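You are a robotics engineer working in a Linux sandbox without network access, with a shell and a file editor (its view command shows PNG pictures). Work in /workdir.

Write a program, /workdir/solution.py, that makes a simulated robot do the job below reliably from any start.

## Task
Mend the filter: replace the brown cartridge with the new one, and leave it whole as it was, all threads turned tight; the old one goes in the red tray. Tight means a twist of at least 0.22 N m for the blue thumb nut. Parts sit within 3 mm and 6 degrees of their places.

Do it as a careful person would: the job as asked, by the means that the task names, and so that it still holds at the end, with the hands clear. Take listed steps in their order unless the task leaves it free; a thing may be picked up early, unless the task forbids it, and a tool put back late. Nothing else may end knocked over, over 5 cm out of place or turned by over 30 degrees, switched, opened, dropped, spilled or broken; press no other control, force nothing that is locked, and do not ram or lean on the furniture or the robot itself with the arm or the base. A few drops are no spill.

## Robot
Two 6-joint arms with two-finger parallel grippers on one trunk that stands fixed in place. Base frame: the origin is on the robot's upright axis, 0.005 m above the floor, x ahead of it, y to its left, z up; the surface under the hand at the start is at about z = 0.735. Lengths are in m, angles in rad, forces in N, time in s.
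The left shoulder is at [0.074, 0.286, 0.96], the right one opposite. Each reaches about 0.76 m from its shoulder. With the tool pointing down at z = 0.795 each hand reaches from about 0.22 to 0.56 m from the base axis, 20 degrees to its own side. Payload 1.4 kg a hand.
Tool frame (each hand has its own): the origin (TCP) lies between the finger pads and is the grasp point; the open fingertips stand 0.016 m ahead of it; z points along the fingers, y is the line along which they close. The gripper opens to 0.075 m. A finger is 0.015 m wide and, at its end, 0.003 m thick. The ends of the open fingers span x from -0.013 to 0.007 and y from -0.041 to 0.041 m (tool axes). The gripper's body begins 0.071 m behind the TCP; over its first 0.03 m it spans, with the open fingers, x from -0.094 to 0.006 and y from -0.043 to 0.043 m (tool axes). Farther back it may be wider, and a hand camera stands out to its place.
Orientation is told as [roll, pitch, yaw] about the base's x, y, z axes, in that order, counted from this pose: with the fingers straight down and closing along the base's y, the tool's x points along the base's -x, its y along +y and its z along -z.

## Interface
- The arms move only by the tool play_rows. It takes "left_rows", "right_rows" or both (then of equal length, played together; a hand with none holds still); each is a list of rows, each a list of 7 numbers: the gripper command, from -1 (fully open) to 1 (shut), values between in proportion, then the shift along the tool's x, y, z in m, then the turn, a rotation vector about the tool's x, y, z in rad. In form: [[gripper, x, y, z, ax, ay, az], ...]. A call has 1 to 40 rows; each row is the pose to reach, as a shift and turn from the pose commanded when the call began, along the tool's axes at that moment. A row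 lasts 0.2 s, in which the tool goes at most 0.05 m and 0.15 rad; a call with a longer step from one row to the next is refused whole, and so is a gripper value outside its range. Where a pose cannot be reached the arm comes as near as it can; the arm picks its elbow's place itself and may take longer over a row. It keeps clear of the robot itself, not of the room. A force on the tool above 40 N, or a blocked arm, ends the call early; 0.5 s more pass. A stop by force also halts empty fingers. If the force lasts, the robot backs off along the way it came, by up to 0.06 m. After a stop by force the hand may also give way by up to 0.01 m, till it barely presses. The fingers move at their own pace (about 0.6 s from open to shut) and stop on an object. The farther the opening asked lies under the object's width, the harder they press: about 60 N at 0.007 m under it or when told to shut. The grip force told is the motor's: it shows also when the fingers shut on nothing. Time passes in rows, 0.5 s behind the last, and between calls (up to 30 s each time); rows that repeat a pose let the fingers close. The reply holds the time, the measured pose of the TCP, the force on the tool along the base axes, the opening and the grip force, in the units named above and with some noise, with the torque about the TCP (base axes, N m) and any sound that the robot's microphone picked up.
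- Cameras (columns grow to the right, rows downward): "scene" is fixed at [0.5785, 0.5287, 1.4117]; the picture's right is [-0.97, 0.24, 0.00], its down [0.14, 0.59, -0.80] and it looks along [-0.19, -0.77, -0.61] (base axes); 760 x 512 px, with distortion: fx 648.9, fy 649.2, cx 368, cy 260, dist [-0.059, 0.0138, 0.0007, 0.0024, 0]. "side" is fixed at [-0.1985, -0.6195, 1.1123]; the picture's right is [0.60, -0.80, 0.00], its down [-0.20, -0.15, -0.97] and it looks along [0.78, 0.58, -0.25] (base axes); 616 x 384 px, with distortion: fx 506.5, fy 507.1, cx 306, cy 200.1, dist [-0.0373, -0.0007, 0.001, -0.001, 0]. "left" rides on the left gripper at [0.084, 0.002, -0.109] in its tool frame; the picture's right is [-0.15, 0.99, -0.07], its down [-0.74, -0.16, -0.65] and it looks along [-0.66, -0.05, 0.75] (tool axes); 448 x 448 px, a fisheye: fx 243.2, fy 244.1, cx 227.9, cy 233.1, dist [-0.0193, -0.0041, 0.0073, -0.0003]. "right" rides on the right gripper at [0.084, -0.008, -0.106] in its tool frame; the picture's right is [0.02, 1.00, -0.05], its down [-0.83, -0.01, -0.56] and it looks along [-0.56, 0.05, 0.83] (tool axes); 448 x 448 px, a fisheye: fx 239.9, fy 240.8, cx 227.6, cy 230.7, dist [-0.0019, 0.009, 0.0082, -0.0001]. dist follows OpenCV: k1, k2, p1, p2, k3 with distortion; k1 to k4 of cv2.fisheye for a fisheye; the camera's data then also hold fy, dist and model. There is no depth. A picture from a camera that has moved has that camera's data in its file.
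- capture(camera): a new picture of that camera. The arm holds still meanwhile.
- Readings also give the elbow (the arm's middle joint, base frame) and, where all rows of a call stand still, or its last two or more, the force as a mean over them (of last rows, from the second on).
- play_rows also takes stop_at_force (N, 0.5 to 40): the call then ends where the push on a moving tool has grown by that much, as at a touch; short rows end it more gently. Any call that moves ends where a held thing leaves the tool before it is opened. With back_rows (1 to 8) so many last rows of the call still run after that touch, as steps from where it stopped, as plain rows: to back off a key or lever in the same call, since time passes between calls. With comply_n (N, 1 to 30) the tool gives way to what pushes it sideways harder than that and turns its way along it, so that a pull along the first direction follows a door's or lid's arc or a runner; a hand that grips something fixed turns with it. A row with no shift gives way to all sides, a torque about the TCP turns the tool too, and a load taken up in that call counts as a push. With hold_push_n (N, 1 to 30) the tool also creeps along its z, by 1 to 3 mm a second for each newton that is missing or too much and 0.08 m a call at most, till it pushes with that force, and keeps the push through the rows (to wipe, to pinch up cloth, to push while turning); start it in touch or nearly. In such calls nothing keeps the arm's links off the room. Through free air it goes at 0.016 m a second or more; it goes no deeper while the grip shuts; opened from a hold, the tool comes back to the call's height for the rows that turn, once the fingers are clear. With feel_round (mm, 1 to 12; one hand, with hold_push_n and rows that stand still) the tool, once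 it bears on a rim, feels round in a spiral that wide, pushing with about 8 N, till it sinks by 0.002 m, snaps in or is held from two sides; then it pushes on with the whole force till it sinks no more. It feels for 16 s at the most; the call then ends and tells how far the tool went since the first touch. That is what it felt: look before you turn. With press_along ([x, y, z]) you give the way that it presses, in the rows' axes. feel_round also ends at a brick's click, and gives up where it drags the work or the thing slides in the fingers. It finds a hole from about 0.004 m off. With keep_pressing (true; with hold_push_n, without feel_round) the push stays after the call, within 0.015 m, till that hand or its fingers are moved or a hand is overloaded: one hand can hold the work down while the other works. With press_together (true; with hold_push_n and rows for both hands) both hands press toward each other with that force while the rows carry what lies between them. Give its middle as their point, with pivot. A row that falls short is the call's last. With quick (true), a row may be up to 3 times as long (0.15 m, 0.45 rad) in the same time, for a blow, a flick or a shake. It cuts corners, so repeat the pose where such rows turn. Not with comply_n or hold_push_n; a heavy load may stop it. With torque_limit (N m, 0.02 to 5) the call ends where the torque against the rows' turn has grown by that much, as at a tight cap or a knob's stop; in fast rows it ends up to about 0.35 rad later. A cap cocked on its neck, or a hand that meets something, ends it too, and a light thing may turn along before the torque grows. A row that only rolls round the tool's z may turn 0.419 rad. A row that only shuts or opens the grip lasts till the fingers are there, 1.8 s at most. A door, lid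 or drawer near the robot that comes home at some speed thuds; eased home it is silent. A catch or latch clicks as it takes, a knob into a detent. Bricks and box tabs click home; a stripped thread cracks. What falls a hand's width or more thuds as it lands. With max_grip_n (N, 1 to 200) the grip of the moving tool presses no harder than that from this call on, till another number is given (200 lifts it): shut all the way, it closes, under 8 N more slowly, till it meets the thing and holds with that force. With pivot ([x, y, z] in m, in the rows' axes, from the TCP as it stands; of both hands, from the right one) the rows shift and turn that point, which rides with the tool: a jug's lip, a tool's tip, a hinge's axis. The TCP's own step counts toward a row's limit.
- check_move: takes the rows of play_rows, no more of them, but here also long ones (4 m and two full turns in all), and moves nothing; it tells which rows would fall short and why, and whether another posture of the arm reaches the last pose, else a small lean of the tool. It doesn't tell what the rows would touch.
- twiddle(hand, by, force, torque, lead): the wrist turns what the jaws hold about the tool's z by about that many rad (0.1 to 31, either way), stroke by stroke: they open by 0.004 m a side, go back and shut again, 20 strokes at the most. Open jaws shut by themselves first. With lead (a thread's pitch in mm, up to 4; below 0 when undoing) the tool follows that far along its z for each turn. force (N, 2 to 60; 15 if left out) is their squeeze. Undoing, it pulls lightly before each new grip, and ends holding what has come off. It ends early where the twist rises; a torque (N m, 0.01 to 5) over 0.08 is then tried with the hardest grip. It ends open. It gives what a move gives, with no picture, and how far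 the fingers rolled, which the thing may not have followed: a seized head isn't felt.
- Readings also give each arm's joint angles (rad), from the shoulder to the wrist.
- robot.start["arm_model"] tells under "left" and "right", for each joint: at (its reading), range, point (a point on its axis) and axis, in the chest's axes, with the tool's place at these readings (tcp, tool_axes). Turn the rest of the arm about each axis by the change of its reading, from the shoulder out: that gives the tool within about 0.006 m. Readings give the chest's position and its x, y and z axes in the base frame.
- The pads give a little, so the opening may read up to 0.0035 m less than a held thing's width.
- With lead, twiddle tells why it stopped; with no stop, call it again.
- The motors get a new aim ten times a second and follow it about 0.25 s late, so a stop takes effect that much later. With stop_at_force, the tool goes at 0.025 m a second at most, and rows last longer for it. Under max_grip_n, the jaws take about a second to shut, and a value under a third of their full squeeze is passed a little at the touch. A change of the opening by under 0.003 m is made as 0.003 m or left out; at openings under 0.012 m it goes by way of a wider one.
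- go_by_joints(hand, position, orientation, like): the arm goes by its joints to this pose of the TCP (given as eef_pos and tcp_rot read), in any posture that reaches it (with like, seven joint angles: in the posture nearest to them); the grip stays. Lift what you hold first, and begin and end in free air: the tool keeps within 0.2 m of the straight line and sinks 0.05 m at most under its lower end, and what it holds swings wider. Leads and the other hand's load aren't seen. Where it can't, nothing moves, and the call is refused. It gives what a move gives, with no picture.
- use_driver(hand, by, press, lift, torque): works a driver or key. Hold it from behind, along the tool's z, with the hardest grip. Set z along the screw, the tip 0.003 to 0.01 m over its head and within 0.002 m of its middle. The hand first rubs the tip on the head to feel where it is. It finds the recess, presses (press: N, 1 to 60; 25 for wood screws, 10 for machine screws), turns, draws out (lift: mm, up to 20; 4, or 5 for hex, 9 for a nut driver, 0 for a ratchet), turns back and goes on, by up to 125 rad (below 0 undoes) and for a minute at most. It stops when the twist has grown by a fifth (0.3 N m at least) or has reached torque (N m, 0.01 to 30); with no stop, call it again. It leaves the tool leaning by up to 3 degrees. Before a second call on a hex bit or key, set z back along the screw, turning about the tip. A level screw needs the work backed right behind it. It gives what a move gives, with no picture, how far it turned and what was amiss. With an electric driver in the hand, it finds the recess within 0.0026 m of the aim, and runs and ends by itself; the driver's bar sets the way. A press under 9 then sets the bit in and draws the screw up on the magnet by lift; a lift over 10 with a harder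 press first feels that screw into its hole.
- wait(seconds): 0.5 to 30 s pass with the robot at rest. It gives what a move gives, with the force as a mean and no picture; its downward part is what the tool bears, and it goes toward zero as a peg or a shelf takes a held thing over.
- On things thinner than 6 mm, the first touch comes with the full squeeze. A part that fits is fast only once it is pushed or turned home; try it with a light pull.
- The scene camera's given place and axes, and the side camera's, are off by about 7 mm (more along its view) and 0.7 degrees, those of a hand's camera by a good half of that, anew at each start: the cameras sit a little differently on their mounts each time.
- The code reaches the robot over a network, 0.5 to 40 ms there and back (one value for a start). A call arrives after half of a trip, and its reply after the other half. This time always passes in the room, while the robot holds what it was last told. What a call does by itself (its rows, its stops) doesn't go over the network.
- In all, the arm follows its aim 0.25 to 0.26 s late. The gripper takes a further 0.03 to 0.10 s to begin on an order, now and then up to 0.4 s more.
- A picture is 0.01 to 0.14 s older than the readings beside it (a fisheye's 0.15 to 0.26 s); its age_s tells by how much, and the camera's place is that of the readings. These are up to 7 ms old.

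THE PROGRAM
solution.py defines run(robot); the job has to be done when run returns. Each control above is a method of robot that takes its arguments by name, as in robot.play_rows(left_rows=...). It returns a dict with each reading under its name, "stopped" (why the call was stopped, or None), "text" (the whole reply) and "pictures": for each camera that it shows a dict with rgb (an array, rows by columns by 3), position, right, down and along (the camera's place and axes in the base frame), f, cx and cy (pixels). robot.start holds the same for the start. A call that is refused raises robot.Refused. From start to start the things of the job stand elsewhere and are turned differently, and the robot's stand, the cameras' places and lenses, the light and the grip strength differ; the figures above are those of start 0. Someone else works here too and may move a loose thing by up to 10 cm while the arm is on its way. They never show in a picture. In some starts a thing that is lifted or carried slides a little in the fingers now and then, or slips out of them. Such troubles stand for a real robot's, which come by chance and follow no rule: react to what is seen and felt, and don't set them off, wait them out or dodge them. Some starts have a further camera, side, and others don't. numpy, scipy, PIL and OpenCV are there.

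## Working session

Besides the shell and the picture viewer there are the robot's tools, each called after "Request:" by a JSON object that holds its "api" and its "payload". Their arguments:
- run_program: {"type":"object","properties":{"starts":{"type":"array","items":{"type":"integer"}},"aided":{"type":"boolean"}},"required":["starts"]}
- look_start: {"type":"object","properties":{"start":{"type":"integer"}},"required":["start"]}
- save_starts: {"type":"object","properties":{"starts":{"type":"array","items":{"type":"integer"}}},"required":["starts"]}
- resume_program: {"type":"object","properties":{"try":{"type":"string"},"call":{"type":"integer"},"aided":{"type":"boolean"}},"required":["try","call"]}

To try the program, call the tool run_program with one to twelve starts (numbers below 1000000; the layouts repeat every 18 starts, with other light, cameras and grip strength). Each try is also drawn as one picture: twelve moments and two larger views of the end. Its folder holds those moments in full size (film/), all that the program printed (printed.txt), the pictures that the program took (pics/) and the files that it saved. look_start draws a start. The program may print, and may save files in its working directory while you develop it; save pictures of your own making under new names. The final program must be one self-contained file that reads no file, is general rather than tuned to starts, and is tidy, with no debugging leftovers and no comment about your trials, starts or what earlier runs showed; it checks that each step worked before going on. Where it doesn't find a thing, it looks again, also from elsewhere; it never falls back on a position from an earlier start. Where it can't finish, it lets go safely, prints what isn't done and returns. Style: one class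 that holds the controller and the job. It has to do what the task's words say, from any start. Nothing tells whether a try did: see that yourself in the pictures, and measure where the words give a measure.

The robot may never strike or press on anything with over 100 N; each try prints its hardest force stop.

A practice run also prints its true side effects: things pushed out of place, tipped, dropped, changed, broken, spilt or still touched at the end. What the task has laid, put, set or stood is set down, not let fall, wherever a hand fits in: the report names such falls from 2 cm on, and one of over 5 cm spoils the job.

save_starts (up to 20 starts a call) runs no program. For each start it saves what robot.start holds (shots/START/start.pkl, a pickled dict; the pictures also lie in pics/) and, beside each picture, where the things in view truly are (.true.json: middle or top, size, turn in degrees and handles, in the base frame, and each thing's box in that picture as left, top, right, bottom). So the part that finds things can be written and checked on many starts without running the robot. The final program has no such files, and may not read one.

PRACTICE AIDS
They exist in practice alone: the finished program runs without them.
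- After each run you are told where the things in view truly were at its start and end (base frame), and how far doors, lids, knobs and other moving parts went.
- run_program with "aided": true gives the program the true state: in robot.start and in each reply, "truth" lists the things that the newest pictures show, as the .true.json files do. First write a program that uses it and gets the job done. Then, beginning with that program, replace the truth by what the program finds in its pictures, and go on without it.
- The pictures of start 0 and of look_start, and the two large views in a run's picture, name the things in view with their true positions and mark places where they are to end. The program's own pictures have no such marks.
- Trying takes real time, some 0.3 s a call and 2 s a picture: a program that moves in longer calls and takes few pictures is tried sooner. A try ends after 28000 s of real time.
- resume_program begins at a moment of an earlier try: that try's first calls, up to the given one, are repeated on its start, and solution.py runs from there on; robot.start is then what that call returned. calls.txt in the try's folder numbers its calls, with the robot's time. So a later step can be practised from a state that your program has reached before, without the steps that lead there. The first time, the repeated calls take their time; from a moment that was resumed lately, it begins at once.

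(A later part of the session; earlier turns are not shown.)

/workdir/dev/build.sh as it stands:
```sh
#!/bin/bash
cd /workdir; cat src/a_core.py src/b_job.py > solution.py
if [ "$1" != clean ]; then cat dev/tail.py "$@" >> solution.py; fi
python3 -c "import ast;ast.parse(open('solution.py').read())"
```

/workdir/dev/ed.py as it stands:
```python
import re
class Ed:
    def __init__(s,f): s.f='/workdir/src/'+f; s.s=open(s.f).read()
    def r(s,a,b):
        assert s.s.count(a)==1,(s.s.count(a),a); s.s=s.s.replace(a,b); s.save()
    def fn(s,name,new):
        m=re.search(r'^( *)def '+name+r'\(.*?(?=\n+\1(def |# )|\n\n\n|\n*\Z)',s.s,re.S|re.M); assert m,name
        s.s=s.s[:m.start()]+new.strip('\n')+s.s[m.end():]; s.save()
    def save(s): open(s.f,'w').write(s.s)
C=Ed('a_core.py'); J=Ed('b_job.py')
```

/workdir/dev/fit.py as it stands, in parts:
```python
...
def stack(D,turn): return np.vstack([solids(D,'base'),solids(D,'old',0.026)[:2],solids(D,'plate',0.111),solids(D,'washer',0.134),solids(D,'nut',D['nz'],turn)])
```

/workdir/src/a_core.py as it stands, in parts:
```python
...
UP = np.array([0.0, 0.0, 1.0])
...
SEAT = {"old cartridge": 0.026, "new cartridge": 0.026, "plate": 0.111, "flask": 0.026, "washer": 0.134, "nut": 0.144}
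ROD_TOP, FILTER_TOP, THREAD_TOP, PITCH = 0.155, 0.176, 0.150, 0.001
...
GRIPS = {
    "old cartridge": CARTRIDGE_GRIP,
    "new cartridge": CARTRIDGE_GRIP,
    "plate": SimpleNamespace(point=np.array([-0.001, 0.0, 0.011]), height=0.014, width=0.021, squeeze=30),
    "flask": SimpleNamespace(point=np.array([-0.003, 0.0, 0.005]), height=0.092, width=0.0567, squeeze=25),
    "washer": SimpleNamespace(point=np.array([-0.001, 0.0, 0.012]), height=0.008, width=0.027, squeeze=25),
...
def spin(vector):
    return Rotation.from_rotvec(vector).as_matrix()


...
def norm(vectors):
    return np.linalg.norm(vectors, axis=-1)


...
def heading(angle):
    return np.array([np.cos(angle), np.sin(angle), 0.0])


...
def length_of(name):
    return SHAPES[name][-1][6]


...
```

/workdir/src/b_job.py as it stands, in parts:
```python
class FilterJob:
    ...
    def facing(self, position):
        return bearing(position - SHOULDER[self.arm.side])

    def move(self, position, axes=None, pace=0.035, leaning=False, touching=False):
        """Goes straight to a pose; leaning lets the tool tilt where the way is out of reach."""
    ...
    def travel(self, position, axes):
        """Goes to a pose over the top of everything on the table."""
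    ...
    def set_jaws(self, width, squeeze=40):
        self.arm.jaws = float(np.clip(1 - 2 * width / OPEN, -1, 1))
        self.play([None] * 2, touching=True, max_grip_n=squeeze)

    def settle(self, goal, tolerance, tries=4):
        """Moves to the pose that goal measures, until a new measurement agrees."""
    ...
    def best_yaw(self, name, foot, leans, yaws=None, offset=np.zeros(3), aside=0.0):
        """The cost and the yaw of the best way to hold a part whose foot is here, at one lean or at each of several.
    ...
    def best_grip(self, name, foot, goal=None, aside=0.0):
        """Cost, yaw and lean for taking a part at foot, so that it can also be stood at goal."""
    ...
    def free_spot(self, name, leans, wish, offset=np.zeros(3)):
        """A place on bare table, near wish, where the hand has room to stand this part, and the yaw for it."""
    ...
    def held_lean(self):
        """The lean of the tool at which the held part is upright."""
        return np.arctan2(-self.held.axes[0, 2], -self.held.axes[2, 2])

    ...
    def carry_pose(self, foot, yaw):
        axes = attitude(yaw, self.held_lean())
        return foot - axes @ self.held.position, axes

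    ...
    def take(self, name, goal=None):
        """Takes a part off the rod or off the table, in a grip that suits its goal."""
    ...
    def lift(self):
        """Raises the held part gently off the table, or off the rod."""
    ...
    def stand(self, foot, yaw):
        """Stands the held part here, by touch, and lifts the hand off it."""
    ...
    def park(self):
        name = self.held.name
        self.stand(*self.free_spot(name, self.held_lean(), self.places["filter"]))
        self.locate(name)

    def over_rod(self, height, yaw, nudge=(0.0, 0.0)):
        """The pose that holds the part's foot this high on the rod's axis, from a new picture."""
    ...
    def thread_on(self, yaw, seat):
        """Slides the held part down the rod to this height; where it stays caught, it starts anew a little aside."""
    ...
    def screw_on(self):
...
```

View /workdir/pics/o.png

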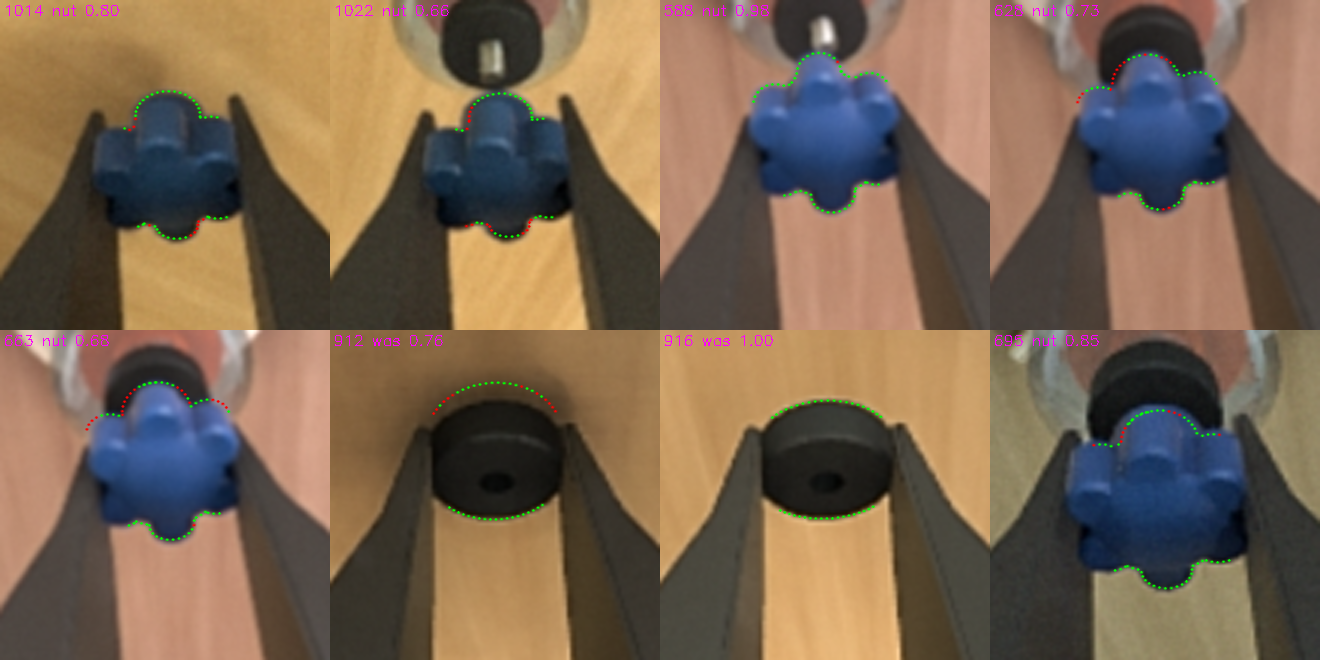

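```bash
cd /workdir && PYTHONPATH=dev python3 - <<'E'
from ed import *
C.r("ATTEMPTS = 5","ATTEMPTS = 6")
J.r("""        for nudge in 0.0015 * np.array([(0, 0), (0, 0), (-1, 0), (1, 0), (0, 1), (0, -1)]):
            self.travel(*self.carry_pose(self.places["filter"] + (ROD_TOP + 0.025) * UP, yaw))
            self.settle(lambda: self.over_rod(ROD_TOP + 0.016, yaw), 0.003)
""","""        for nudge in (0.003 if name == "flask" else 0.0015) * np.array([(0, 0), (0, 0), (-1, 0), (1, 0), (0, 1), (0, -1)]):
            self.travel(*self.carry_pose(self.places["filter"] + (ROD_TOP + 0.025) * UP, yaw))
            self.settle(lambda: self.over_rod(ROD_TOP + 0.016, yaw), 0.003)
            if not is_tall(name) and norm(self.held.position - self.held.first[0]) > 0.005:
                raise RuntimeError(f"the {name} has slid in the fingers")
""")
C.r('''def middle_of(name, part):''','''def is_tall(name):
    return length_of(name) > 0.05


def middle_of(name, part):''')
J.r("56 if GRIPS[name].height > 0.05 else 36","56 if is_tall(name) else 36")
J.r("if height > ROD_TOP or GRIPS[self.held.name].height < 0.05:","if height > ROD_TOP or not is_tall(self.held.name):")
J.r("QUARTER_TURNS[grip.height > 0.05]","QUARTER_TURNS[is_tall(name)]")
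J.r('''        """Puts the held part in its place on the filter."""
        name = self.held.name
        if name == "nut":
            self.screw_on()
        else:
            self.thread_on(self.best_yaw(name, self.places["filter"] + SEAT[name] * UP, self.held_lean())[1], SEAT[name])
''','''        """Puts the held part in its place on the filter; one that was reached from afar is first gripped anew."""
        name = self.held.name
        if abs(self.held_lean()) > 0.65:
            self.park()
            self.take(name, self.seat_of(name))
        if name == "nut":
            self.screw_on()
        else:
            self.thread_on(self.best_yaw(name, self.seat_of(name), self.held_lean())[1], SEAT[name])
''')
J.r('''    def at_rod(self, foot):''','''    def seat_of(self, name):
        return self.places["filter"] + self.stack.get(name, SEAT[name]) * UP

    def at_rod(self, foot):''')
J.r('''foot = self.places["filter"] + self.stack[name] * UP if name in self.stack else self.places[name]''','''foot = self.seat_of(name) if name in self.stack else self.places[name]''')
J.r('''self.best_grip(name, self.places["filter"] + SEAT[name] * UP)''','''self.best_grip(name, self.seat_of(name))''')
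J.r('''        foot = self.places["filter"] + SEAT[name] * UP
        direct''','''        foot = self.seat_of(name)
        direct''')
J.r('''self.mount, self.places["filter"] + SEAT[name] * UP)''','''self.mount, self.seat_of(name))''')
J.r('''with it clear of the fingers."""
        yaw += self.facing(target)
        position = target + height * UP - height * np.tan(lean + 0.1) * heading(yaw)
''','''with it clear of the fingers and of what they hold."""
        yaw += self.facing(target)
        position = target + spin(yaw * UP) @ [-height * np.tan(lean + 0.1), 0.11 * bool(self.held), height]
''')
J.r('''            self.lift()
            self.stand(*self.free_spot(name, self.held_lean(), self.places["filter"]))
        else:
            self.held = None
            self.set_jaws(GRIPS[name].width + 0.018)
            self.move(self.arm.position + 0.02 * UP, pace=0.01, leaning=True)
''','''            self.lift()
            self.park()
            return
        self.held = None
        self.set_jaws(GRIPS[name].width + 0.018)
        self.move(self.arm.position + 0.02 * UP, pace=0.01, leaning=True)
''')
E
grep -n "fallen" src/b_job.py
```

```text
13:        self.fallen = {}
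198:        axes = self.fallen.get(name, np.eye(3)) if axes is None else axes
199:        fallen = not is_upright(axes)
200:        doubt = spread([0.01, 0.01, 0.003 + tilt / 4], [tilt, tilt, 0.3 if name == "nut" or fallen else 0.001])
206:            if fallen or name == "flask":
207:                if fit.merit > (1.15 if fallen else 0.88 if radius < 0.03 else 1.0):
244:        if held.name in self.fallen:
432:            if height > 0.01 or name not in self.fallen:
734:        """Looks for a part that has fallen or been knocked over, and notes where and how it rests."""
755:                self.fallen = {} if is_upright(axes) else {name: axes}
760:        """Turns a fallen part upright, or as far that way as the wrist goes; where it cannot, it lays it somewhere better."""
762:        part = SimpleNamespace(position=self.places[name], axes=self.fallen[name])
806:            if not self.fallen:
```

```bash
cd /workdir && PYTHONPATH=dev python3 - <<'E'
from ed import *
J.r('''            self.lift()
            self.park()
            return
        self.held = None
        self.set_jaws(GRIPS[name].width + 0.018)
        self.move(self.arm.position + 0.02 * UP, pace=0.01, leaning=True)
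''','''            self.lift()
            self.stand(*self.free_spot(name, self.held_lean(), self.places["filter"]))
            if not self.fallen:
                return
        else:
            self.held = None
            self.set_jaws(GRIPS[name].width + 0.018)
            self.move(self.arm.position + 0.02 * UP, pace=0.01, leaning=True)
''')
E
dev/build.sh; python3 -m pyflakes solution.py 2>&1 | head; cat dev/sum.py
```

```text
python3.13: No module named pyflakes
import sys,re,pickle,numpy as np
for r in sys.argv[1:]:
    s=open('/workdir/runs/%s/dbg.txt'%r).read().split('\n'); out=[r]; cur=None; C={}
    for l in s:
        m=re.match(r'(\d+) \d+ +> (thread_on|take) ?([a-z ]*)',l)
        if m and m[2]=='take': cur=m[3].strip()[:3]
        if m and m[2]=='thread_on': C.setdefault(cur,[m[1],0,0])
        if '> rub' in l: C[cur][1]+=1
        if re.search(r'SOUND|! (take|mount|park|survey|discard|recover)|close_on False|Traceback|DROP|> turn_over|> feel_on',l) or ('STOPPED' in l and 'torque' not in l): out.append(re.sub(r'^(\d+) \d+ +',r'\1:',l)[:70]+'(%s);'%cur)
    print(*out,*['%s@%s rub%d'%(k,v[0],v[1]) for k,v in C.items()])
    T=[i for i,l in enumerate(s) if '> tighten' in l]
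    if T:
        y=[re.search(r'<filter (.*) z.* y(\S+)',l).groups() for l in s if '<filter' in l and 'SURVEY' not in l]
        print('    T',len(T),'drag',s[T[-1]].split()[-1],*[l.split()[-1][1:4] for l in s[T[-1]:] if '.play 2' in l][-12:],y and (y[0],y[-1]))
```

Request:
{"api": "run_program", "payload": {"starts": [112,113,114,115,116,117,120,124,126,127,128,129]}}

```text
start 112: the program ran to its end; ended at 952 s after 841 calls; force stops 0; side effects: none; picture: runs/026_start112/film.png
truly, at the start (base frame, m): white filter base middle [0.461, 0.221, 0.817], turned 16.0 degrees; new cartridge middle [0.535, 0.464, 0.782], turned -100.0 degrees; orange pressure plate middle [0.454, 0.206, 0.858], turned 16.0 degrees; clear flask middle [0.454, 0.206, 0.819], turned 16.0 degrees; black sealing washer middle [0.454, 0.206, 0.878], turned 16.0 degrees; blue thumb nut middle [0.454, 0.206, 0.897], turned 154.0 degrees; brown cartridge middle [0.454, 0.206, 0.808], turned 16.0 degrees; scrap top [0.514, -0.124, 0.743], turned -83.0 degrees; binder clip middle [0.169, 0.195, 0.748], turned -60.0 degrees; red tray middle [0.514, -0.124, 0.753], turned -83.0 degrees; leaflet middle [0.71, 0.196, 0.872], turned -84.0 degrees
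truly, at the end (base frame, m): white filter base middle [0.461, 0.221, 0.817], turned 15.0 degrees; new cartridge middle [0.454, 0.206, 0.808], turned -133.0 degrees; orange pressure plate middle [0.453, 0.206, 0.858], turned 17.0 degrees; clear flask middle [0.454, 0.206, 0.819], turned 10.0 degrees; black sealing washer middle [0.454, 0.206, 0.878], turned 15.0 degrees; blue thumb nut middle [0.454, 0.206, 0.896], turned -27.0 degrees; brown cartridge middle [0.526, -0.14, 0.786], turned -16.0 degrees; scrap top [0.514, -0.124, 0.743], turned -83.0 degrees; binder clip middle [0.169, 0.195, 0.748], turned -60.0 degrees
The filter is mended and the old cartridge is in the tray.

start 113: the program ran to its end; ended at 1083 s after 1001 calls; force stops 0; side effects: none; picture: runs/026_start113/film.png
truly, at the start (base frame, m): white filter base middle [0.571, 0.256, 0.815], turned -57.0 degrees; new cartridge middle [0.526, 0.53, 0.78], turned 145.0 degrees; orange pressure plate middle [0.555, 0.258, 0.856], turned -57.0 degrees; clear flask middle [0.555, 0.258, 0.817], turned -57.0 degrees; black sealing washer middle [0.555, 0.258, 0.876], turned -57.0 degrees; blue thumb nut middle [0.555, 0.258, 0.896], turned -116.0 degrees; brown cartridge middle [0.555, 0.258, 0.806], turned -57.0 degrees; scrap top [0.518, 0.052, 0.741], turned 75.0 degrees; binder clip middle [0.262, 0.211, 0.746], turned -93.0 degrees; red tray middle [0.518, 0.052, 0.751], turned 75.0 degrees
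truly, at the end (base frame, m): white filter base middle [0.569, 0.262, 0.815], turned -69.0 degrees; new cartridge middle [0.554, 0.267, 0.806], turned 101.0 degrees; orange pressure plate middle [0.553, 0.267, 0.856], turned -77.0 degrees; clear flask middle [0.553, 0.268, 0.817], turned -62.0 degrees; black sealing washer middle [0.553, 0.268, 0.876], turned -57.0 degrees; blue thumb nut middle [0.553, 0.267, 0.894], turned -69.0 degrees; brown cartridge middle [0.519, 0.045, 0.784], turned -79.0 degrees; scrap top [0.518, 0.052, 0.741], turned 75.0 degrees; binder clip middle [0.262, 0.211, 0.746], turned -93.0 degrees
The filter is mended and the old cartridge is in the tray.

start 114: the program ran to its end; ended at 929 s after 804 calls; force stops 0; side effects: none; picture: runs/026_start114/film.png
truly, at the start (base frame, m): white filter base middle [0.412, 0.098, 0.81], turned -104.0 degrees; new cartridge middle [0.563, 0.327, 0.775], turned 98.0 degrees; orange pressure plate middle [0.403, 0.112, 0.851], turned -104.0 degrees; clear flask middle [0.403, 0.112, 0.812], turned -104.0 degrees; black sealing washer middle [0.403, 0.112, 0.871], turned -104.0 degrees; blue thumb nut middle [0.403, 0.112, 0.889], turned -104.0 degrees; brown cartridge middle [0.403, 0.112, 0.801], turned -104.0 degrees; scrap top [0.48, -0.12, 0.736], turned -90.0 degrees; binder clip middle [0.272, 0.281, 0.741], turned -72.0 degrees; red tray middle [0.48, -0.12, 0.746], turned -90.0 degrees
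truly, at the end (base frame, m): white filter base middle [0.412, 0.098, 0.81], turned -106.0 degrees; new cartridge middle [0.403, 0.112, 0.801], turned 55.0 degrees; orange pressure plate middle [0.403, 0.112, 0.851], turned -118.0 degrees; clear flask middle [0.403, 0.113, 0.812], turned -106.0 degrees; black sealing washer middle [0.403, 0.112, 0.871], turned -104.0 degrees; blue thumb nut middle [0.403, 0.112, 0.889], turned 45.0 degrees; brown cartridge middle [0.493, -0.131, 0.779], turned -120.0 degrees; scrap top [0.48, -0.12, 0.736], turned -90.0 degrees; binder clip middle [0.272, 0.281, 0.741], turned -72.0 degrees
The filter is mended and the old cartridge is in the tray.

start 115: the program ran to its end; ended at 1358 s after 1049 calls; force stops 0; side effects: none; picture: runs/026_start115/film.png
truly, at the start (base frame, m): white filter base middle [0.522, 0.332, 0.808], turned -115.0 degrees; new cartridge middle [0.349, 0.531, 0.773], turned 56.0 degrees; orange pressure plate middle [0.515, 0.347, 0.849], turned -115.0 degrees; clear flask middle [0.515, 0.347, 0.81], turned -115.0 degrees; black sealing washer middle [0.515, 0.347, 0.869], turned -115.0 degrees; blue thumb nut middle [0.515, 0.347, 0.887], turned -115.0 degrees; brown cartridge middle [0.515, 0.347, 0.799], turned -115.0 degrees; scrap top [0.506, -0.071, 0.734], turned -76.0 degrees; red tray middle [0.506, -0.071, 0.744], turned -76.0 degrees; binder clip middle [0.163, 0.195, 0.739], turned -15.0 degrees
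truly, at the end (base frame, m): white filter base middle [0.522, 0.332, 0.808], turned -115.0 degrees; new cartridge middle [0.515, 0.347, 0.799], turned -37.0 degrees; orange pressure plate middle [0.381, 0.379, 0.743], turned -18.0 degrees; clear flask middle [0.376, 0.316, 0.759], turned 115.0 degrees; black sealing washer middle [0.39, 0.428, 0.735], turned -98.0 degrees; blue thumb nut middle [0.412, 0.239, 0.743], turned -68.0 degrees; brown cartridge middle [0.515, -0.078, 0.777], turned -131.0 degrees; scrap top [0.506, -0.071, 0.734], turned -76.0 degrees
Trying again, because row 1 steps farther than a row can; nothing moved.
Trying again, because the flask could not be gripped.
Trying again, because the flask could not be stood upright.
Trying again, because the flask could not be stood upright.
Trying again, because the flask could not be stood upright.
Stopped, because the flask could not be stood upright. Not done: fit the flask; fit the washer; fit the nut.

start 116: the program ran to its end; ended at 1257 s after 1053 calls; force stops 0; side effects: none; picture: runs/026_start116/film.png
truly, at the start (base frame, m): white filter base middle [0.436, 0.29, 0.823], turned -137.0 degrees; new cartridge middle [0.696, 0.281, 0.788], turned 141.0 degrees; orange pressure plate middle [0.435, 0.307, 0.864], turned -137.0 degrees; clear flask middle [0.435, 0.307, 0.825], turned -137.0 degrees; black sealing washer middle [0.435, 0.307, 0.884], turned -137.0 degrees; blue thumb nut middle [0.435, 0.307, 0.903], turned -115.0 degrees; brown cartridge middle [0.435, 0.307, 0.814], turned -137.0 degrees; scrap top [0.502, -0.007, 0.749], turned -137.0 degrees; binder clip middle [0.233, 0.182, 0.754], turned -108.0 degrees; red tray middle [0.502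, -0.007, 0.759], turned -137.0 degrees
truly, at the end (base frame, m): white filter base middle [0.435, 0.288, 0.823], turned -139.0 degrees; new cartridge middle [0.435, 0.305, 0.814], turned 151.0 degrees; orange pressure plate middle [0.435, 0.305, 0.864], turned -140.0 degrees; clear flask middle [0.435, 0.304, 0.825], turned -132.0 degrees; black sealing washer middle [0.435, 0.305, 0.884], turned -145.0 degrees; blue thumb nut middle [0.435, 0.305, 0.902], turned -168.0 degrees; brown cartridge middle [0.506, -0.008, 0.792], turned -107.0 degrees; scrap top [0.502, -0.007, 0.749], turned -137.0 degrees; binder clip middle [0.233, 0.182, 0.754], turned -108.0 degrees
Trying again, because the new cartridge could not be gripped.
Trying again, because the new cartridge could not be gripped.
Trying again, because the new cartridge could not be gripped.
Trying again, because the new cartridge could not be gripped.
Trying again, because the new cartridge could not be gripped.
The filter is mended and the old cartridge is in the tray.

start 117: the program ran to its end; ended at 1032 s after 892 calls; force stops 0; side effects: none; picture: runs/026_start117/film.png
truly, at the start (base frame, m): white filter base middle [0.464, 0.116, 0.819], turned -117.0 degrees; new cartridge middle [0.589, 0.208, 0.784], turned 155.0 degrees; orange pressure plate middle [0.458, 0.131, 0.861], turned -117.0 degrees; clear flask middle [0.458, 0.131, 0.822], turned -117.0 degrees; black sealing washer middle [0.458, 0.131, 0.881], turned -117.0 degrees; blue thumb nut middle [0.458, 0.131, 0.899], turned -117.0 degrees; brown cartridge middle [0.458, 0.131, 0.81], turned -117.0 degrees; scrap top [0.554, -0.248, 0.746], turned -110.0 degrees; binder clip middle [0.308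, 0.078, 0.75], turned -43.0 degrees; red tray middle [0.554, -0.248, 0.756], turned -110.0 degrees
truly, at the end (base frame, m): white filter base middle [0.441, 0.097, 0.819], turned -142.0 degrees; new cartridge middle [0.442, 0.113, 0.81], turned 85.0 degrees; orange pressure plate middle [0.443, 0.113, 0.861], turned -143.0 degrees; clear flask middle [0.442, 0.114, 0.822], turned -143.0 degrees; black sealing washer middle [0.443, 0.114, 0.881], turned -143.0 degrees; blue thumb nut middle [0.442, 0.113, 0.899], turned 53.0 degrees; brown cartridge middle [0.558, -0.251, 0.788], turned -117.0 degrees; scrap top [0.554, -0.248, 0.746], turned -110.0 degrees
The filter is mended and the old cartridge is in the tray.

start 120: the program ran to its end; ended at 591 s after 393 calls; force stops 0; side effects: none; picture: runs/026_start120/film.png
truly, at the start (base frame, m): white filter base middle [0.468, 0.324, 0.814], turned -120.0 degrees; new cartridge middle [0.562, 0.144, 0.779], turned 72.0 degrees; orange pressure plate middle [0.462, 0.34, 0.855], turned -120.0 degrees; clear flask middle [0.462, 0.34, 0.816], turned -120.0 degrees; black sealing washer middle [0.462, 0.34, 0.875], turned -120.0 degrees; blue thumb nut middle [0.462, 0.34, 0.894], turned 71.0 degrees; brown cartridge middle [0.462, 0.34, 0.805], turned -120.0 degrees; scrap top [0.466, -0.189, 0.74], turned -77.0 degrees; red tray middle [0.466, -0.189, 0.75], turned -77.0 degrees
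truly, at the end (base frame, m): white filter base middle [0.468, 0.324, 0.814], turned -120.0 degrees; new cartridge middle [0.562, 0.144, 0.779], turned 72.0 degrees; orange pressure plate middle [0.462, 0.34, 0.855], turned -119.0 degrees; clear flask middle [0.462, 0.158, 0.765], turned -100.0 degrees; black sealing washer middle [0.44, 0.505, 0.741], turned -96.0 degrees; blue thumb nut middle [0.376, 0.467, 0.749], turned -31.0 degrees; brown cartridge middle [0.462, 0.34, 0.805], turned -120.0 degrees; scrap top [0.466, -0.189, 0.74], turned -77.0 degrees
Trying again, because the flask slipped out of the fingers.
Trying again, because the flask is lost.
Trying again, because the flask is lost.
Trying again, because the flask is lost.
Trying again, because the flask is lost.
Stopped, because the flask is lost. Not done: take off the flask; take off the plate; put the old cartridge in the tray; fit the new cartridge; fit the plate; fit the flask; fit the washer; fit the nut.

start 124: the program ran to its end; ended at 888 s after 762 calls; force stops 0; side effects: none; picture: runs/026_start124/film.png
truly, at the start (base frame, m): white filter base middle [0.46, 0.177, 0.82], turned -75.0 degrees; new cartridge middle [0.409, 0.416, 0.785], turned -160.0 degrees; orange pressure plate middle [0.445, 0.184, 0.862], turned -75.0 degrees; clear flask middle [0.445, 0.184, 0.823], turned -75.0 degrees; black sealing washer middle [0.445, 0.184, 0.882], turned -75.0 degrees; blue thumb nut middle [0.445, 0.184, 0.901], turned -49.0 degrees; brown cartridge middle [0.445, 0.184, 0.811], turned -75.0 degrees; scrap top [0.546, -0.155, 0.747], turned -99.0 degrees; red tray middle [0.546, -0.155, 0.757], turned -99.0 degrees; binder clip middle [0.264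, 0.268, 0.751], turned -79.0 degrees
truly, at the end (base frame, m): white filter base middle [0.46, 0.177, 0.82], turned -75.0 degrees; new cartridge middle [0.446, 0.184, 0.811], turned 163.0 degrees; orange pressure plate middle [0.445, 0.184, 0.862], turned -77.0 degrees; clear flask middle [0.446, 0.184, 0.823], turned -75.0 degrees; black sealing washer middle [0.445, 0.184, 0.882], turned -83.0 degrees; blue thumb nut middle [0.445, 0.184, 0.9], turned -77.0 degrees; brown cartridge middle [0.559, -0.181, 0.789], turned -102.0 degrees; scrap top [0.546, -0.155, 0.747], turned -99.0 degrees; binder clip middle [0.264, 0.268, 0.751], turned -79.0 degrees
The filter is mended and the old cartridge is in the tray.

start 126: the program ran to its end; ended at 1028 s after 938 calls; force stops 0; side effects: none; picture: runs/026_start126/film.png
truly, at the start (base frame, m): white filter base middle [0.466, -0.036, 0.813], turned -116.0 degrees; new cartridge middle [0.63, -0.037, 0.778], turned 57.0 degrees; orange pressure plate middle [0.459, -0.021, 0.854], turned -116.0 degrees; clear flask middle [0.459, -0.021, 0.815], turned -116.0 degrees; black sealing washer middle [0.459, -0.021, 0.874], turned -116.0 degrees; blue thumb nut middle [0.459, -0.021, 0.893], turned -18.0 degrees; brown cartridge middle [0.459, -0.021, 0.804], turned -116.0 degrees; scrap top [0.389, -0.24, 0.739], turned 79.0 degrees; binder clip middle [0.255, -0.085, 0.744], turned -87.0 degrees; red tray middle [0.389, -0.24, 0.749], turned 79.0 degrees
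truly, at the end (base frame, m): white filter base middle [0.467, -0.037, 0.813], turned -115.0 degrees; new cartridge middle [0.46, -0.021, 0.804], turned -16.0 degrees; orange pressure plate middle [0.459, -0.021, 0.854], turned -110.0 degrees; clear flask middle [0.46, -0.02, 0.815], turned -115.0 degrees; black sealing washer middle [0.46, -0.021, 0.874], turned -114.0 degrees; blue thumb nut middle [0.46, -0.021, 0.892], turned -56.0 degrees; brown cartridge middle [0.397, -0.242, 0.782], turned 171.0 degrees; scrap top [0.389, -0.24, 0.739], turned 79.0 degrees; red tray middle [0.389, -0.24, 0.749], turned 79.0 degrees
The filter is mended and the old cartridge is in the tray.

start 127: the program ran to its end; ended at 972 s after 863 calls; force stops 1, the hardest at 40 N; side effects: none; picture: runs/026_start127/film.png
truly, at the start (base frame, m): white filter base middle [0.384, 0.216, 0.815], turned -77.0 degrees; new cartridge middle [0.407, 0.353, 0.78], turned -118.0 degrees; orange pressure plate middle [0.369, 0.224, 0.857], turned -77.0 degrees; clear flask middle [0.369, 0.224, 0.818], turned -77.0 degrees; black sealing washer middle [0.369, 0.224, 0.877], turned -77.0 degrees; blue thumb nut middle [0.369, 0.224, 0.895], turned 134.0 degrees; brown cartridge middle [0.369, 0.224, 0.806], turned -77.0 degrees; scrap top [0.502, -0.17, 0.742], turned -93.0 degrees; red tray middle [0.502, -0.17, 0.752], turned -93.0 degrees; binder clip middle [0.21, 0.104, 0.746], turned -48.0 degrees
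truly, at the end (base frame, m): white filter base middle [0.384, 0.216, 0.815], turned -77.0 degrees; new cartridge middle [0.369, 0.224, 0.806], turned -140.0 degrees; orange pressure plate middle [0.369, 0.224, 0.857], turned -79.0 degrees; clear flask middle [0.369, 0.224, 0.818], turned -75.0 degrees; black sealing washer middle [0.369, 0.224, 0.877], turned -84.0 degrees; blue thumb nut middle [0.369, 0.224, 0.895], turned -60.0 degrees; brown cartridge middle [0.516, -0.184, 0.784], turned -110.0 degrees; scrap top [0.503, -0.17, 0.742], turned -93.0 degrees
Trying again, because the flask does not sit down in its place.
The filter is mended and the old cartridge is in the tray.

start 128: the program ran to its end; ended at 885 s after 783 calls; force stops 0; side effects: none; picture: runs/026_start128/film.png
truly, at the start (base frame, m): white filter base middle [0.452, 0.362, 0.808], turned -47.0 degrees; new cartridge middle [0.424, 0.575, 0.773], turned -60.0 degrees; orange pressure plate middle [0.435, 0.362, 0.849], turned -47.0 degrees; clear flask middle [0.435, 0.362, 0.81], turned -47.0 degrees; black sealing washer middle [0.435, 0.362, 0.869], turned -47.0 degrees; blue thumb nut middle [0.435, 0.362, 0.887], turned -47.0 degrees; brown cartridge middle [0.435, 0.362, 0.799], turned -47.0 degrees; scrap top [0.525, 0.159, 0.734], turned 41.0 degrees; binder clip middle [0.216, 0.202, 0.746], turned 158.0 degrees
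truly, at the end (base frame, m): white filter base middle [0.451, 0.363, 0.808], turned -47.0 degrees; new cartridge middle [0.435, 0.362, 0.799], turned -89.0 degrees; orange pressure plate middle [0.435, 0.362, 0.849], turned 6.0 degrees; clear flask middle [0.436, 0.362, 0.81], turned -47.0 degrees; black sealing washer middle [0.435, 0.362, 0.869], turned -48.0 degrees; blue thumb nut middle [0.435, 0.362, 0.887], turned 93.0 degrees; brown cartridge middle [0.529, 0.155, 0.777], turned -44.0 degrees; scrap top [0.525, 0.158, 0.734], turned 41.0 degrees; binder clip middle [0.216, 0.202, 0.746], turned 158.0 degrees
The filter is mended and the old cartridge is in the tray.

start 129: the program ran to its end; ended at 941 s after 821 calls; force stops 0; side effects: none; picture: runs/026_start129/film.png
truly, at the start (base frame, m): white filter base middle [0.529, 0.294, 0.811], turned -131.0 degrees; new cartridge middle [0.508, 0.426, 0.776], turned -22.0 degrees; orange pressure plate middle [0.526, 0.311, 0.852], turned -131.0 degrees; clear flask middle [0.526, 0.311, 0.813], turned -131.0 degrees; black sealing washer middle [0.526, 0.311, 0.872], turned -131.0 degrees; blue thumb nut middle [0.526, 0.311, 0.89], turned -131.0 degrees; brown cartridge middle [0.526, 0.311, 0.802], turned -131.0 degrees; scrap top [0.525, -0.111, 0.737], turned -104.0 degrees; red tray middle [0.525, -0.111, 0.747], turned -104.0 degrees; binder clip middle [0.181, 0.247, 0.742], turned -72.0 degrees
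truly, at the end (base frame, m): white filter base middle [0.528, 0.294, 0.811], turned -131.0 degrees; new cartridge middle [0.526, 0.31, 0.802], turned -85.0 degrees; orange pressure plate middle [0.526, 0.31, 0.852], turned -179.0 degrees; clear flask middle [0.525, 0.311, 0.813], turned -131.0 degrees; black sealing washer middle [0.526, 0.311, 0.872], turned -132.0 degrees; blue thumb nut middle [0.526, 0.311, 0.89], turned 6.0 degrees; brown cartridge middle [0.534, -0.121, 0.78], turned -144.0 degrees; scrap top [0.525, -0.111, 0.737], turned -104.0 degrees
Trying again, because the plate has slid in the fingers.
The filter is mended and the old cartridge is in the tray.
```

```bash
cd /workdir && python3 dev/sum.py $(cd runs; ls -d 026_*) | cut -c1-700; cat dev/lg.sh
```

```text
026_start112 430:< close_on False(fla); 484:> feel_on_rod flask(fla); new@325 rub0 pla@379 rub0 fla@443 rub0 was@537 rub0 nut@588 rub2
    T 1 drag 0.050 .32 .31 .35 .28 .28 .29 .34 .34 .44 .45 .47 0.0 []
026_start113 540:> feel_on_rod flask(fla); new@368 rub0 pla@421 rub1 fla@492 rub1 was@597 rub2 nut@658 rub1
    T 2 drag 0.050 .22 .46 .52 .56 0.0 []
026_start114 490:> feel_on_rod flask(fla); new@334 rub0 pla@388 rub0 fla@451 rub0 was@544 rub0 nut@591 rub2
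    T 2 drag 0.010 .15 .31 .43 .41 .50 0.0 []
026_start115 611:! mount Refused('row 1 steps farther than a row can; nothing moved(fla); 633:< close_on False(fla); 639:< close_on False(fla); 645:< close_on False(fla); 651:< close_on False(fla); 651:! take RuntimeError('the flask could not be gripped')(fla); 659:> turn_over flask(fla); 694:> turn_over flask(fla); 700:< close_on False(fla); 706:> turn_over flask(fla); 714:< close_on False(fla); 720:> turn_over flask(fla); 728:< close_on False(fla); 734:> turn_over flask(fla); 744:< close_on False(fla); 750:> turn_over flask(fla); 760:< close_on False(fla); 760:! recover RuntimeError('the flask could not be stood upright')(fla); 768:> turn_over flask(fla); 778:< close_on False(fla); 784:> t
026_start116 314:< close_on False(new); 324:< close_on False(new); 334:< close_on False(new); 342:< close_on False(new); 342:! take RuntimeError('the new cartridge could not be gripped')(new); 360:< close_on False(new); 370:< close_on False(new); 378:< close_on False(new); 386:< close_on False(new); 386:! take RuntimeError('the new cartridge could not be gripped')(new); 404:< close_on False(new); 414:< close_on False(new); 422:< close_on False(new); 430:< close_on False(new); 430:! take RuntimeError('the new cartridge could not be gripped')(new); 448:< close_on False(new); 458:< close_on False(new); 466:< close_on False(new); 474:< close_on False(new); 474:! take RuntimeError('the new cartri
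    T 2 drag 0.050 .20 .24 .33 .41 .44 .47 .45 0.0 []
026_start117 562:> feel_on_rod flask(fla); new@391 rub0 pla@448 rub0 fla@518 rub0 was@612 rub1 nut@663 rub2
    T 2 drag 0.040 .09 .27 .36 .36 .45 .52 0.0 []
026_start120 255:STOPPED stopped in row 8 (left hand): the held thing left the tool(fla); 256:! park RuntimeError('the flask slipped out of the fingers')(fla); 283:! recover RuntimeError('the flask is lost')(fla); 309:! recover RuntimeError('the flask is lost')(fla); 339:! recover RuntimeError('the flask is lost')(fla); 369:! recover RuntimeError('the flask is lost')(fla); 391:! recover RuntimeError('the flask is lost')(fla);
026_start124 480:> feel_on_rod flask(fla); 518:< close_on False(was); new@318 rub0 pla@372 rub0 fla@439 rub0 was@537 rub0 nut@589 rub0
    T 2 drag 0.030 .27 .30 .27 .31 .35 .39 .39 .40 .41 .44 .43 .02 []
026_start126 568:> feel_on_rod flask(fla); new@404 rub0 pla@461 rub0 fla@525 rub1 was@622 rub1 nut@669 rub0
    T 2 drag 0.040 .40 .40 .39 .37 .30 .28 .28 .36 .41 .47 .58 0.0 []
026_start127 184:STOPPED stopped in row 1 (left hand): the force on the tool passed(was); 469:> feel_on_rod flask(fla); 497:! mount RuntimeError('the flask does not sit down in its place')(fla); 556:> feel_on_rod flask(fla); new@318 rub0 pla@368 rub0 fla@429 rub1 was@603 rub0 nut@653 rub3
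    T 2 drag 0.030 .19 .39 .36 .41 .50 .48 0.0 []
026_start128 383:< close_on False(pla); 507:> feel_on_rod flask(fla); new@342 rub0 pla@397 rub0 fla@464 rub0 was@561 rub0 nut@612 rub0
    T 1 drag 0.020 .29 .26 .29 .32 .36 .38 .35 .37 .39 .42 .42 0.0 []
026_start129 382:< close_on False(pla); 409:! mount RuntimeError('the plate has slid in the fingers')(pla); 552:> feel_on_rod flask(fla); new@342 rub0 pla@401 rub1 fla@504 rub0 was@606 rub0 nut@653 rub0
    T 2 drag 0.040 .19 .19 .28 .29 .30 .25 .36 .35 .43 .47 .42 0.0 []
#!/bin/bash
# lg.sh run from to [exclude-regex]
awk -v a=$2 -v b=$3 '$1>=a && $1<=b' /workdir/runs/$1/dbg.txt | sed 's/<[a-z ]* \[/<[/; s/  */ /g; s/\([0-9]\.[0-9]\)00 /\1 /g' | grep -Ev "${4:-zzzz}" | cut -c1-175
```

View /workdir/runs/026_start115/film.png

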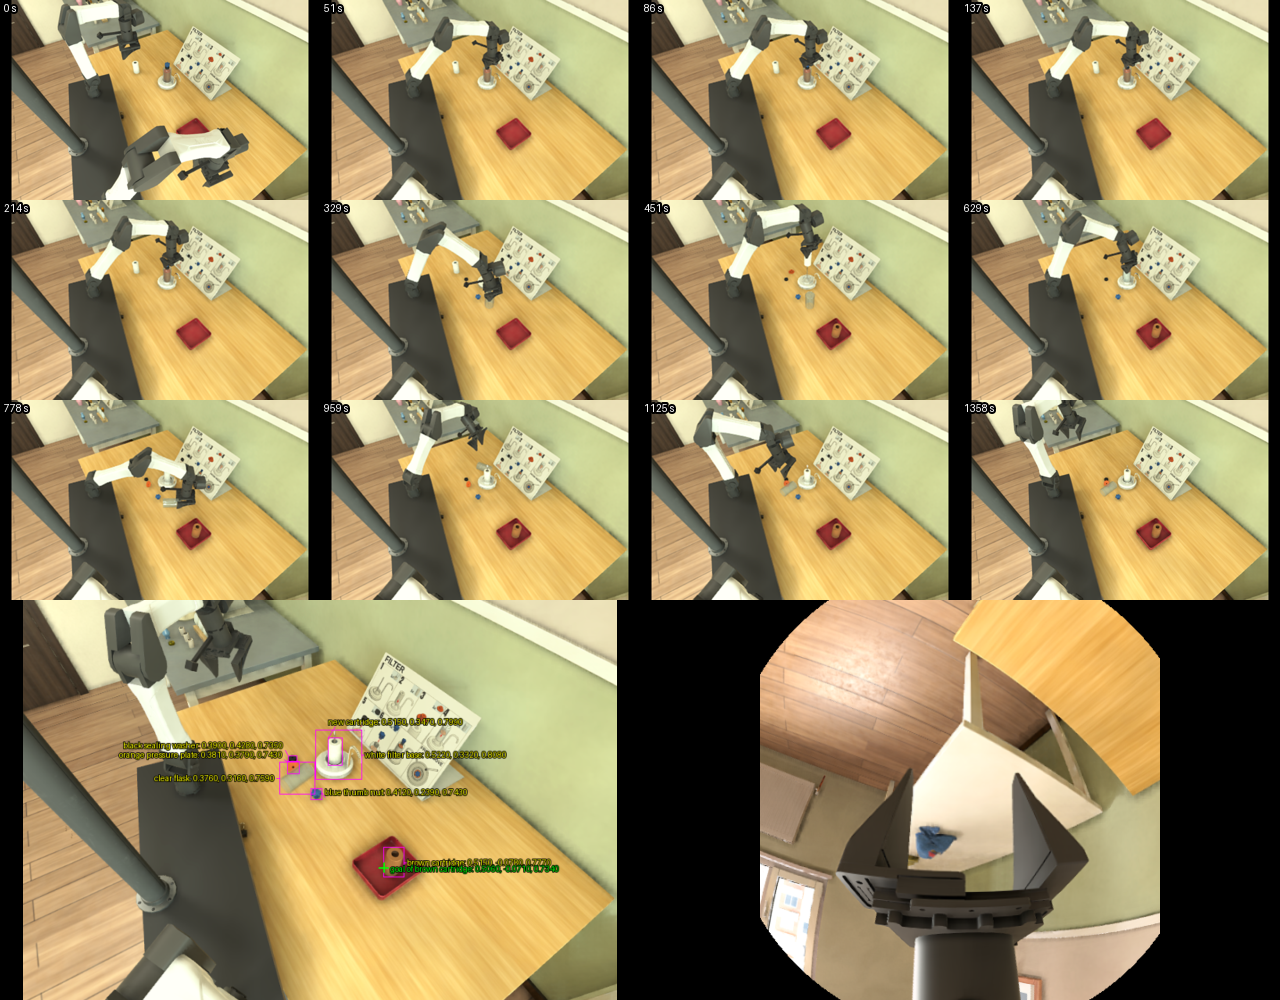

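```bash
cd /workdir && grep -n "> shift\|> thread_on" runs/026_start115/dbg.txt | cut -c1-80 | tail -8; dev/lg.sh 026_start115 420 632 '\.play|spot filter|set_jaws' | cut -c1-140 | head -120
```

```text
556:284 337  > shift plate .
614:313 370   > shift old cartridge . [516.4 -64.9 717.8]
679:352 418  > shift new cartridge . [518.4 356.1 747.6]
715:371 440    > thread_on -0.751 0.026
775:410 475  > shift plate . [519.6 355.1 830.5]
811:429 498    > thread_on 0.119 0.111
935:507 574  > shift flask . [520.5 356.9 743.7]
971:526 594    > thread_on -0.401 0.026
420 488 spot plate p=[449.0 499.8 719.5] q=1.0 s=0.976 tilt[0.1 0.1] 
420 488 sight plate p=[449.0 499.8 719.5] q=1.0 s=0.976 tilt[0.1 0.1] 
422 489 spot plate p=[449.4 499.5 719.8] q=1.0 s=0.983 tilt[0.2 0.1] 
422 489 sight plate p=[449.4 499.5 719.8] q=1.0 s=0.983 tilt[0.2 0.1] 
424 491 spot plate p=[449.4 499.4 719.7] q=1.0 s=0.958 tilt[0.1 0.0] 
424 491 sight plate p=[449.4 499.4 719.7] q=1.0 s=0.958 tilt[0.1 0.0] 
426 494 < close_on True
426 494 > lift
429 498 watch plate [3.0 -0.1 23.4] lean 10.786 
429 498 > mount
429 498 > seat_of plate
429 498 < seat_of [519.6 355.1 830.5]
429 498 > thread_on 0.119 0.111
433 504 watch plate [2.6 -0.1 23.8] lean 10.277 
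433 504 over_rod 0.171 err [-0.3 -2.5 12.2] foot [1.0 -3.0 183.3] 
435 505 watch plate [2.5 -0.1 23.8] lean 9.830 
435 505 over_rod 0.171 err [-0.1 -2.7 0.6] foot [0.8 -3.2 171.6] 
436 505 watch plate [2.5 -0.0 23.6] lean 9.485 
436 505 over_rod 0.164 err [-0.3 -2.7 7.7] foot [0.7 -3.2 171.8] 
438 507 watch plate [2.6 -0.1 24.1] lean 10.536 
438 507 over_rod 0.164 err [2.2 0.2 0.4] foot [2.7 -0.0 164.4] 
440 508 watch plate [2.6 -0.1 23.9] lean 10.487 
440 508 over_rod 0.164 err [-0.2 0.3 -8.3] foot [-0.2 -0.1 155.7] 
441 510 > lower [518.3 358.1 904.4] M 0.055
452 517 < lower True
453 517 watch plate [2.7 -0.1 23.7] lean 10.330 
453 517 over_rod 0.111 err [0.2 0.4 35.3] foot [0.6 -0.0 146.3] 
453 517 > rub [518.6 357.4 853.7] M 0.003
454 524 > lower [518.6 357.4 885.6] M 0.036
457 526 < lower True
458 526 watch plate [2.6 -0.1 23.8] lean 10.024 
458 526 over_rod 0.111 err [0.2 0.6 32.1] foot [0.7 0.1 143.1] 
458 526 > rub [518.0 357.5 853.2] M 0.004
459 532 > lower [518.0 357.5 884.9] M 0.036
463 535 < lower True
464 535 watch plate [2.6 -0.0 23.9] lean 9.979 
464 535 over_rod 0.111 err [0.1 0.9 30.3] foot [0.3 0.4 141.3] 
464 535 > lift
470 542 watch plate [2.7 -0.1 24.0] lean 10.626 
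470 542 over_rod 0.171 err [-2.0 0.8 2.7] foot [-2.1 0.2 173.6] 
471 542 watch plate [2.7 -0.1 23.8] lean 10.4 
471 542 over_rod 0.164 err [-2.2 0.8 9.9] foot [-2.2 0.2 173.8] 
473 544 watch plate [2.6 -0.0 23.8] lean 10.333 
473 544 over_rod 0.164 err [0.3 0.9 0.1] foot [0.2 0.4 164.1] 
473 544 > lower [518.7 355.7 906.4] M 0.057
491 557 < lower True
492 557 watch plate [2.6 -0.0 23.7] lean 9.818 
492 557 over_rod 0.111 err [0.0 0.2 23.7] foot [0.6 -0.2 134.7] 
492 557 > rub [518.1 355.6 853.2] M 0.003
493 563 > lower [518.1 355.6 872.1] M 0.023
502 570 < lower True
503 570 watch plate [2.5 -0.0 24.6] lean 10.663 
503 570 over_rod 0.111 err [0.8 -0.7 5.7] foot [0.7 -0.5 116.6] 
503 570 > let_go
507 574 sight plate p=[520.9 356.8 827.0] q=0.949 r=-0.002 tilt[0.2 0.2] 
507 574 > seat_of flask
507 574 < seat_of [520.5 356.9 743.7]
507 574 > shift flask . [520.5 356.9 743.7]
507 574 > take flask [520.5 356.9 743.7]
507 574 > best_grip flask [466.6 165.4 717.9] [520.5 356.9 743.7] 0.000
507 574 < best_grip (0.370 -0.320 0.349)
510 579 > close_on flask -0.320 0.349 (0.022 0.008 0.000)
511 579 spot flask p=[467.2 164.6 715.5] q=0.802 s=0.848 tilt[-0.1 -0.3] 
511 579 sight flask p=[467.2 164.6 715.5] q=0.802 s=0.848 tilt[-0.1 -0.3] 
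513 581 spot flask p=[466.0 164.0 717.1] q=0.823 s=0.812 tilt[0.0 -0.1] 
513 581 sight flask p=[466.0 164.0 717.1] q=0.823 s=0.812 tilt[0.0 -0.1] 
515 582 spot flask p=[465.7 164.1 717.7] q=0.833 s=0.793 tilt[0.1 -0.0] 
515 582 sight flask p=[465.7 164.1 717.7] q=0.833 s=0.793 tilt[0.1 -0.0] 
517 584 spot flask p=[464.6 164.9 717.7] q=0.677 s=0.539 tilt[-0.1 0.1] 
517 584 sight flask p=[464.6 164.9 717.7] q=0.677 s=0.539 tilt[-0.1 0.1] 
519 585 spot flask p=[464.8 165.5 719.7] q=0.771 s=0.695 tilt[-0.1 -0.1] 
519 585 sight flask p=[464.8 165.5 719.7] q=0.771 s=0.695 tilt[-0.1 -0.1] 
521 586 spot flask p=[464.9 165.8 720.4] q=0.802 s=0.766 tilt[0.1 0.0] 
521 586 sight flask p=[464.9 165.8 720.4] q=0.802 s=0.766 tilt[0.1 0.0] 
523 590 < close_on True
523 590 > lift
526 594 watch flask [28.7 1.0 91.3] lean 21.298 
526 594 > mount
526 594 > seat_of flask
526 594 < seat_of [520.5 356.9 743.7]
526 594 > thread_on -0.401 0.026
530 600 watch flask [28.9 0.6 91.7] lean 21.130 
530 600 over_rod 0.171 err [-1.2 0.4 4.6] foot [-3.7 -0.1 175.6] 
532 602 watch flask [29.3 0.3 91.3] lean 21.488 
532 602 over_rod 0.171 err [-0.2 0.3 -0.2] foot [-1.3 0.2 170.8] 
533 602 over_rod 0.125 err [-0.4 0.4 46.1] foot [-1.5 0.2 171.1] 
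535 604 over_rod 0.125 err [2.4 0.9 0.6] foot [2.2 0.7 125.6] 
536 604 over_rod 0.080 err [2.1 0.7 45.4] foot [2.3 0.7 125.4] 
538 606 over_rod 0.080 err [6.8 -3.9 2.2] foot [10.4 -5.4 82.5] 
540 607 over_rod 0.060 err [7.3 -4.2 21.9] foot [10.8 -5.2 82.1] 
542 608 over_rod 0.060 err [7.3 -1.2 8.4] foot [10.8 -1.9 68.7] 
544 610 over_rod 0.060 err [5.5 -0.1 1.1] foot [7.5 -1.0 61.3] 
545 611 > lower [511.7 360.8 874.6] M 0.037
561 623 < lower True
562 623 over_rod 0.026 err [-0.6 0.5 7.7] foot [-0.0 1.8 33.7] 
562 623 > rub [511.7 360.5 841.4] M 0.003
563 629 > lower [511.7 360.5 848.9] M 0.012
566 631 < lower True
567 631 over_rod 0.026 err [-0.4 0.8 7.7] foot [0.6 1.6 33.8] 
567 631 > rub [511.3 360.6 840.9] M 0.004
568 638 > lower [511.3 360.6 848.9] M 0.012
571 640 < lower True
572 640 over_rod 0.026 err [-0.5 0.5 7.7] foot [1.1 1.1 33.8] 
572 640 > lift
578 651 watch flask [29.3 0.3 91.3] lean 21.488 
578 651 over_rod 0.171 err [-6.7 1.2 9.9] foot [-6.4 1.7 180.9] 
580 652 watch flask [29.3 0.3 91.3] lean 21.488 
580 652 over_rod 0.171 err [-1.6 0.6 6.3] foot [-0.3 0.3 177.3] 
582 654 watch flask [29.0 0.4 91.2] lean 21.358 
582 654 over_rod 0.171 err [2.0 0.4 0.6] foot [3.5 0.5 171.7] 
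583 654 over_rod 0.125 err [2.4 0.6 46.2] foot [3.7 0.5 171.3] 
588 660 over_rod 0.125 err [-136.4 85.6 78.3] foot [-142.9 87.0 203.1] 
593 669 over_rod 0.080 err [-130.0 89.5 120.4] foot [-137.0 89.9 200.3] 
595 673 over_rod 0.080 err [-17.4 19.5 4.4] foot [-22.3 23.2 84.2] 
597 675 over_rod 0.060 err [-15.5 17.1 22.1] foot [-19.9 21.0 82.0] 
602 682 over_rod 0.060 err [-132.3 85.4 149.1] foot [-137.4 86.4 208.9] 
604 687 over_rod 0.060 err [-10.7 30.7 7.8] foot [-14.3 36.4 67.7] 
605 689 > lower [514.6 353.6 883.5] M 0.047
610 692 < lower True
611 692 ! thread_on Refused('row 1 steps farther than a row can; nothing moved')
```

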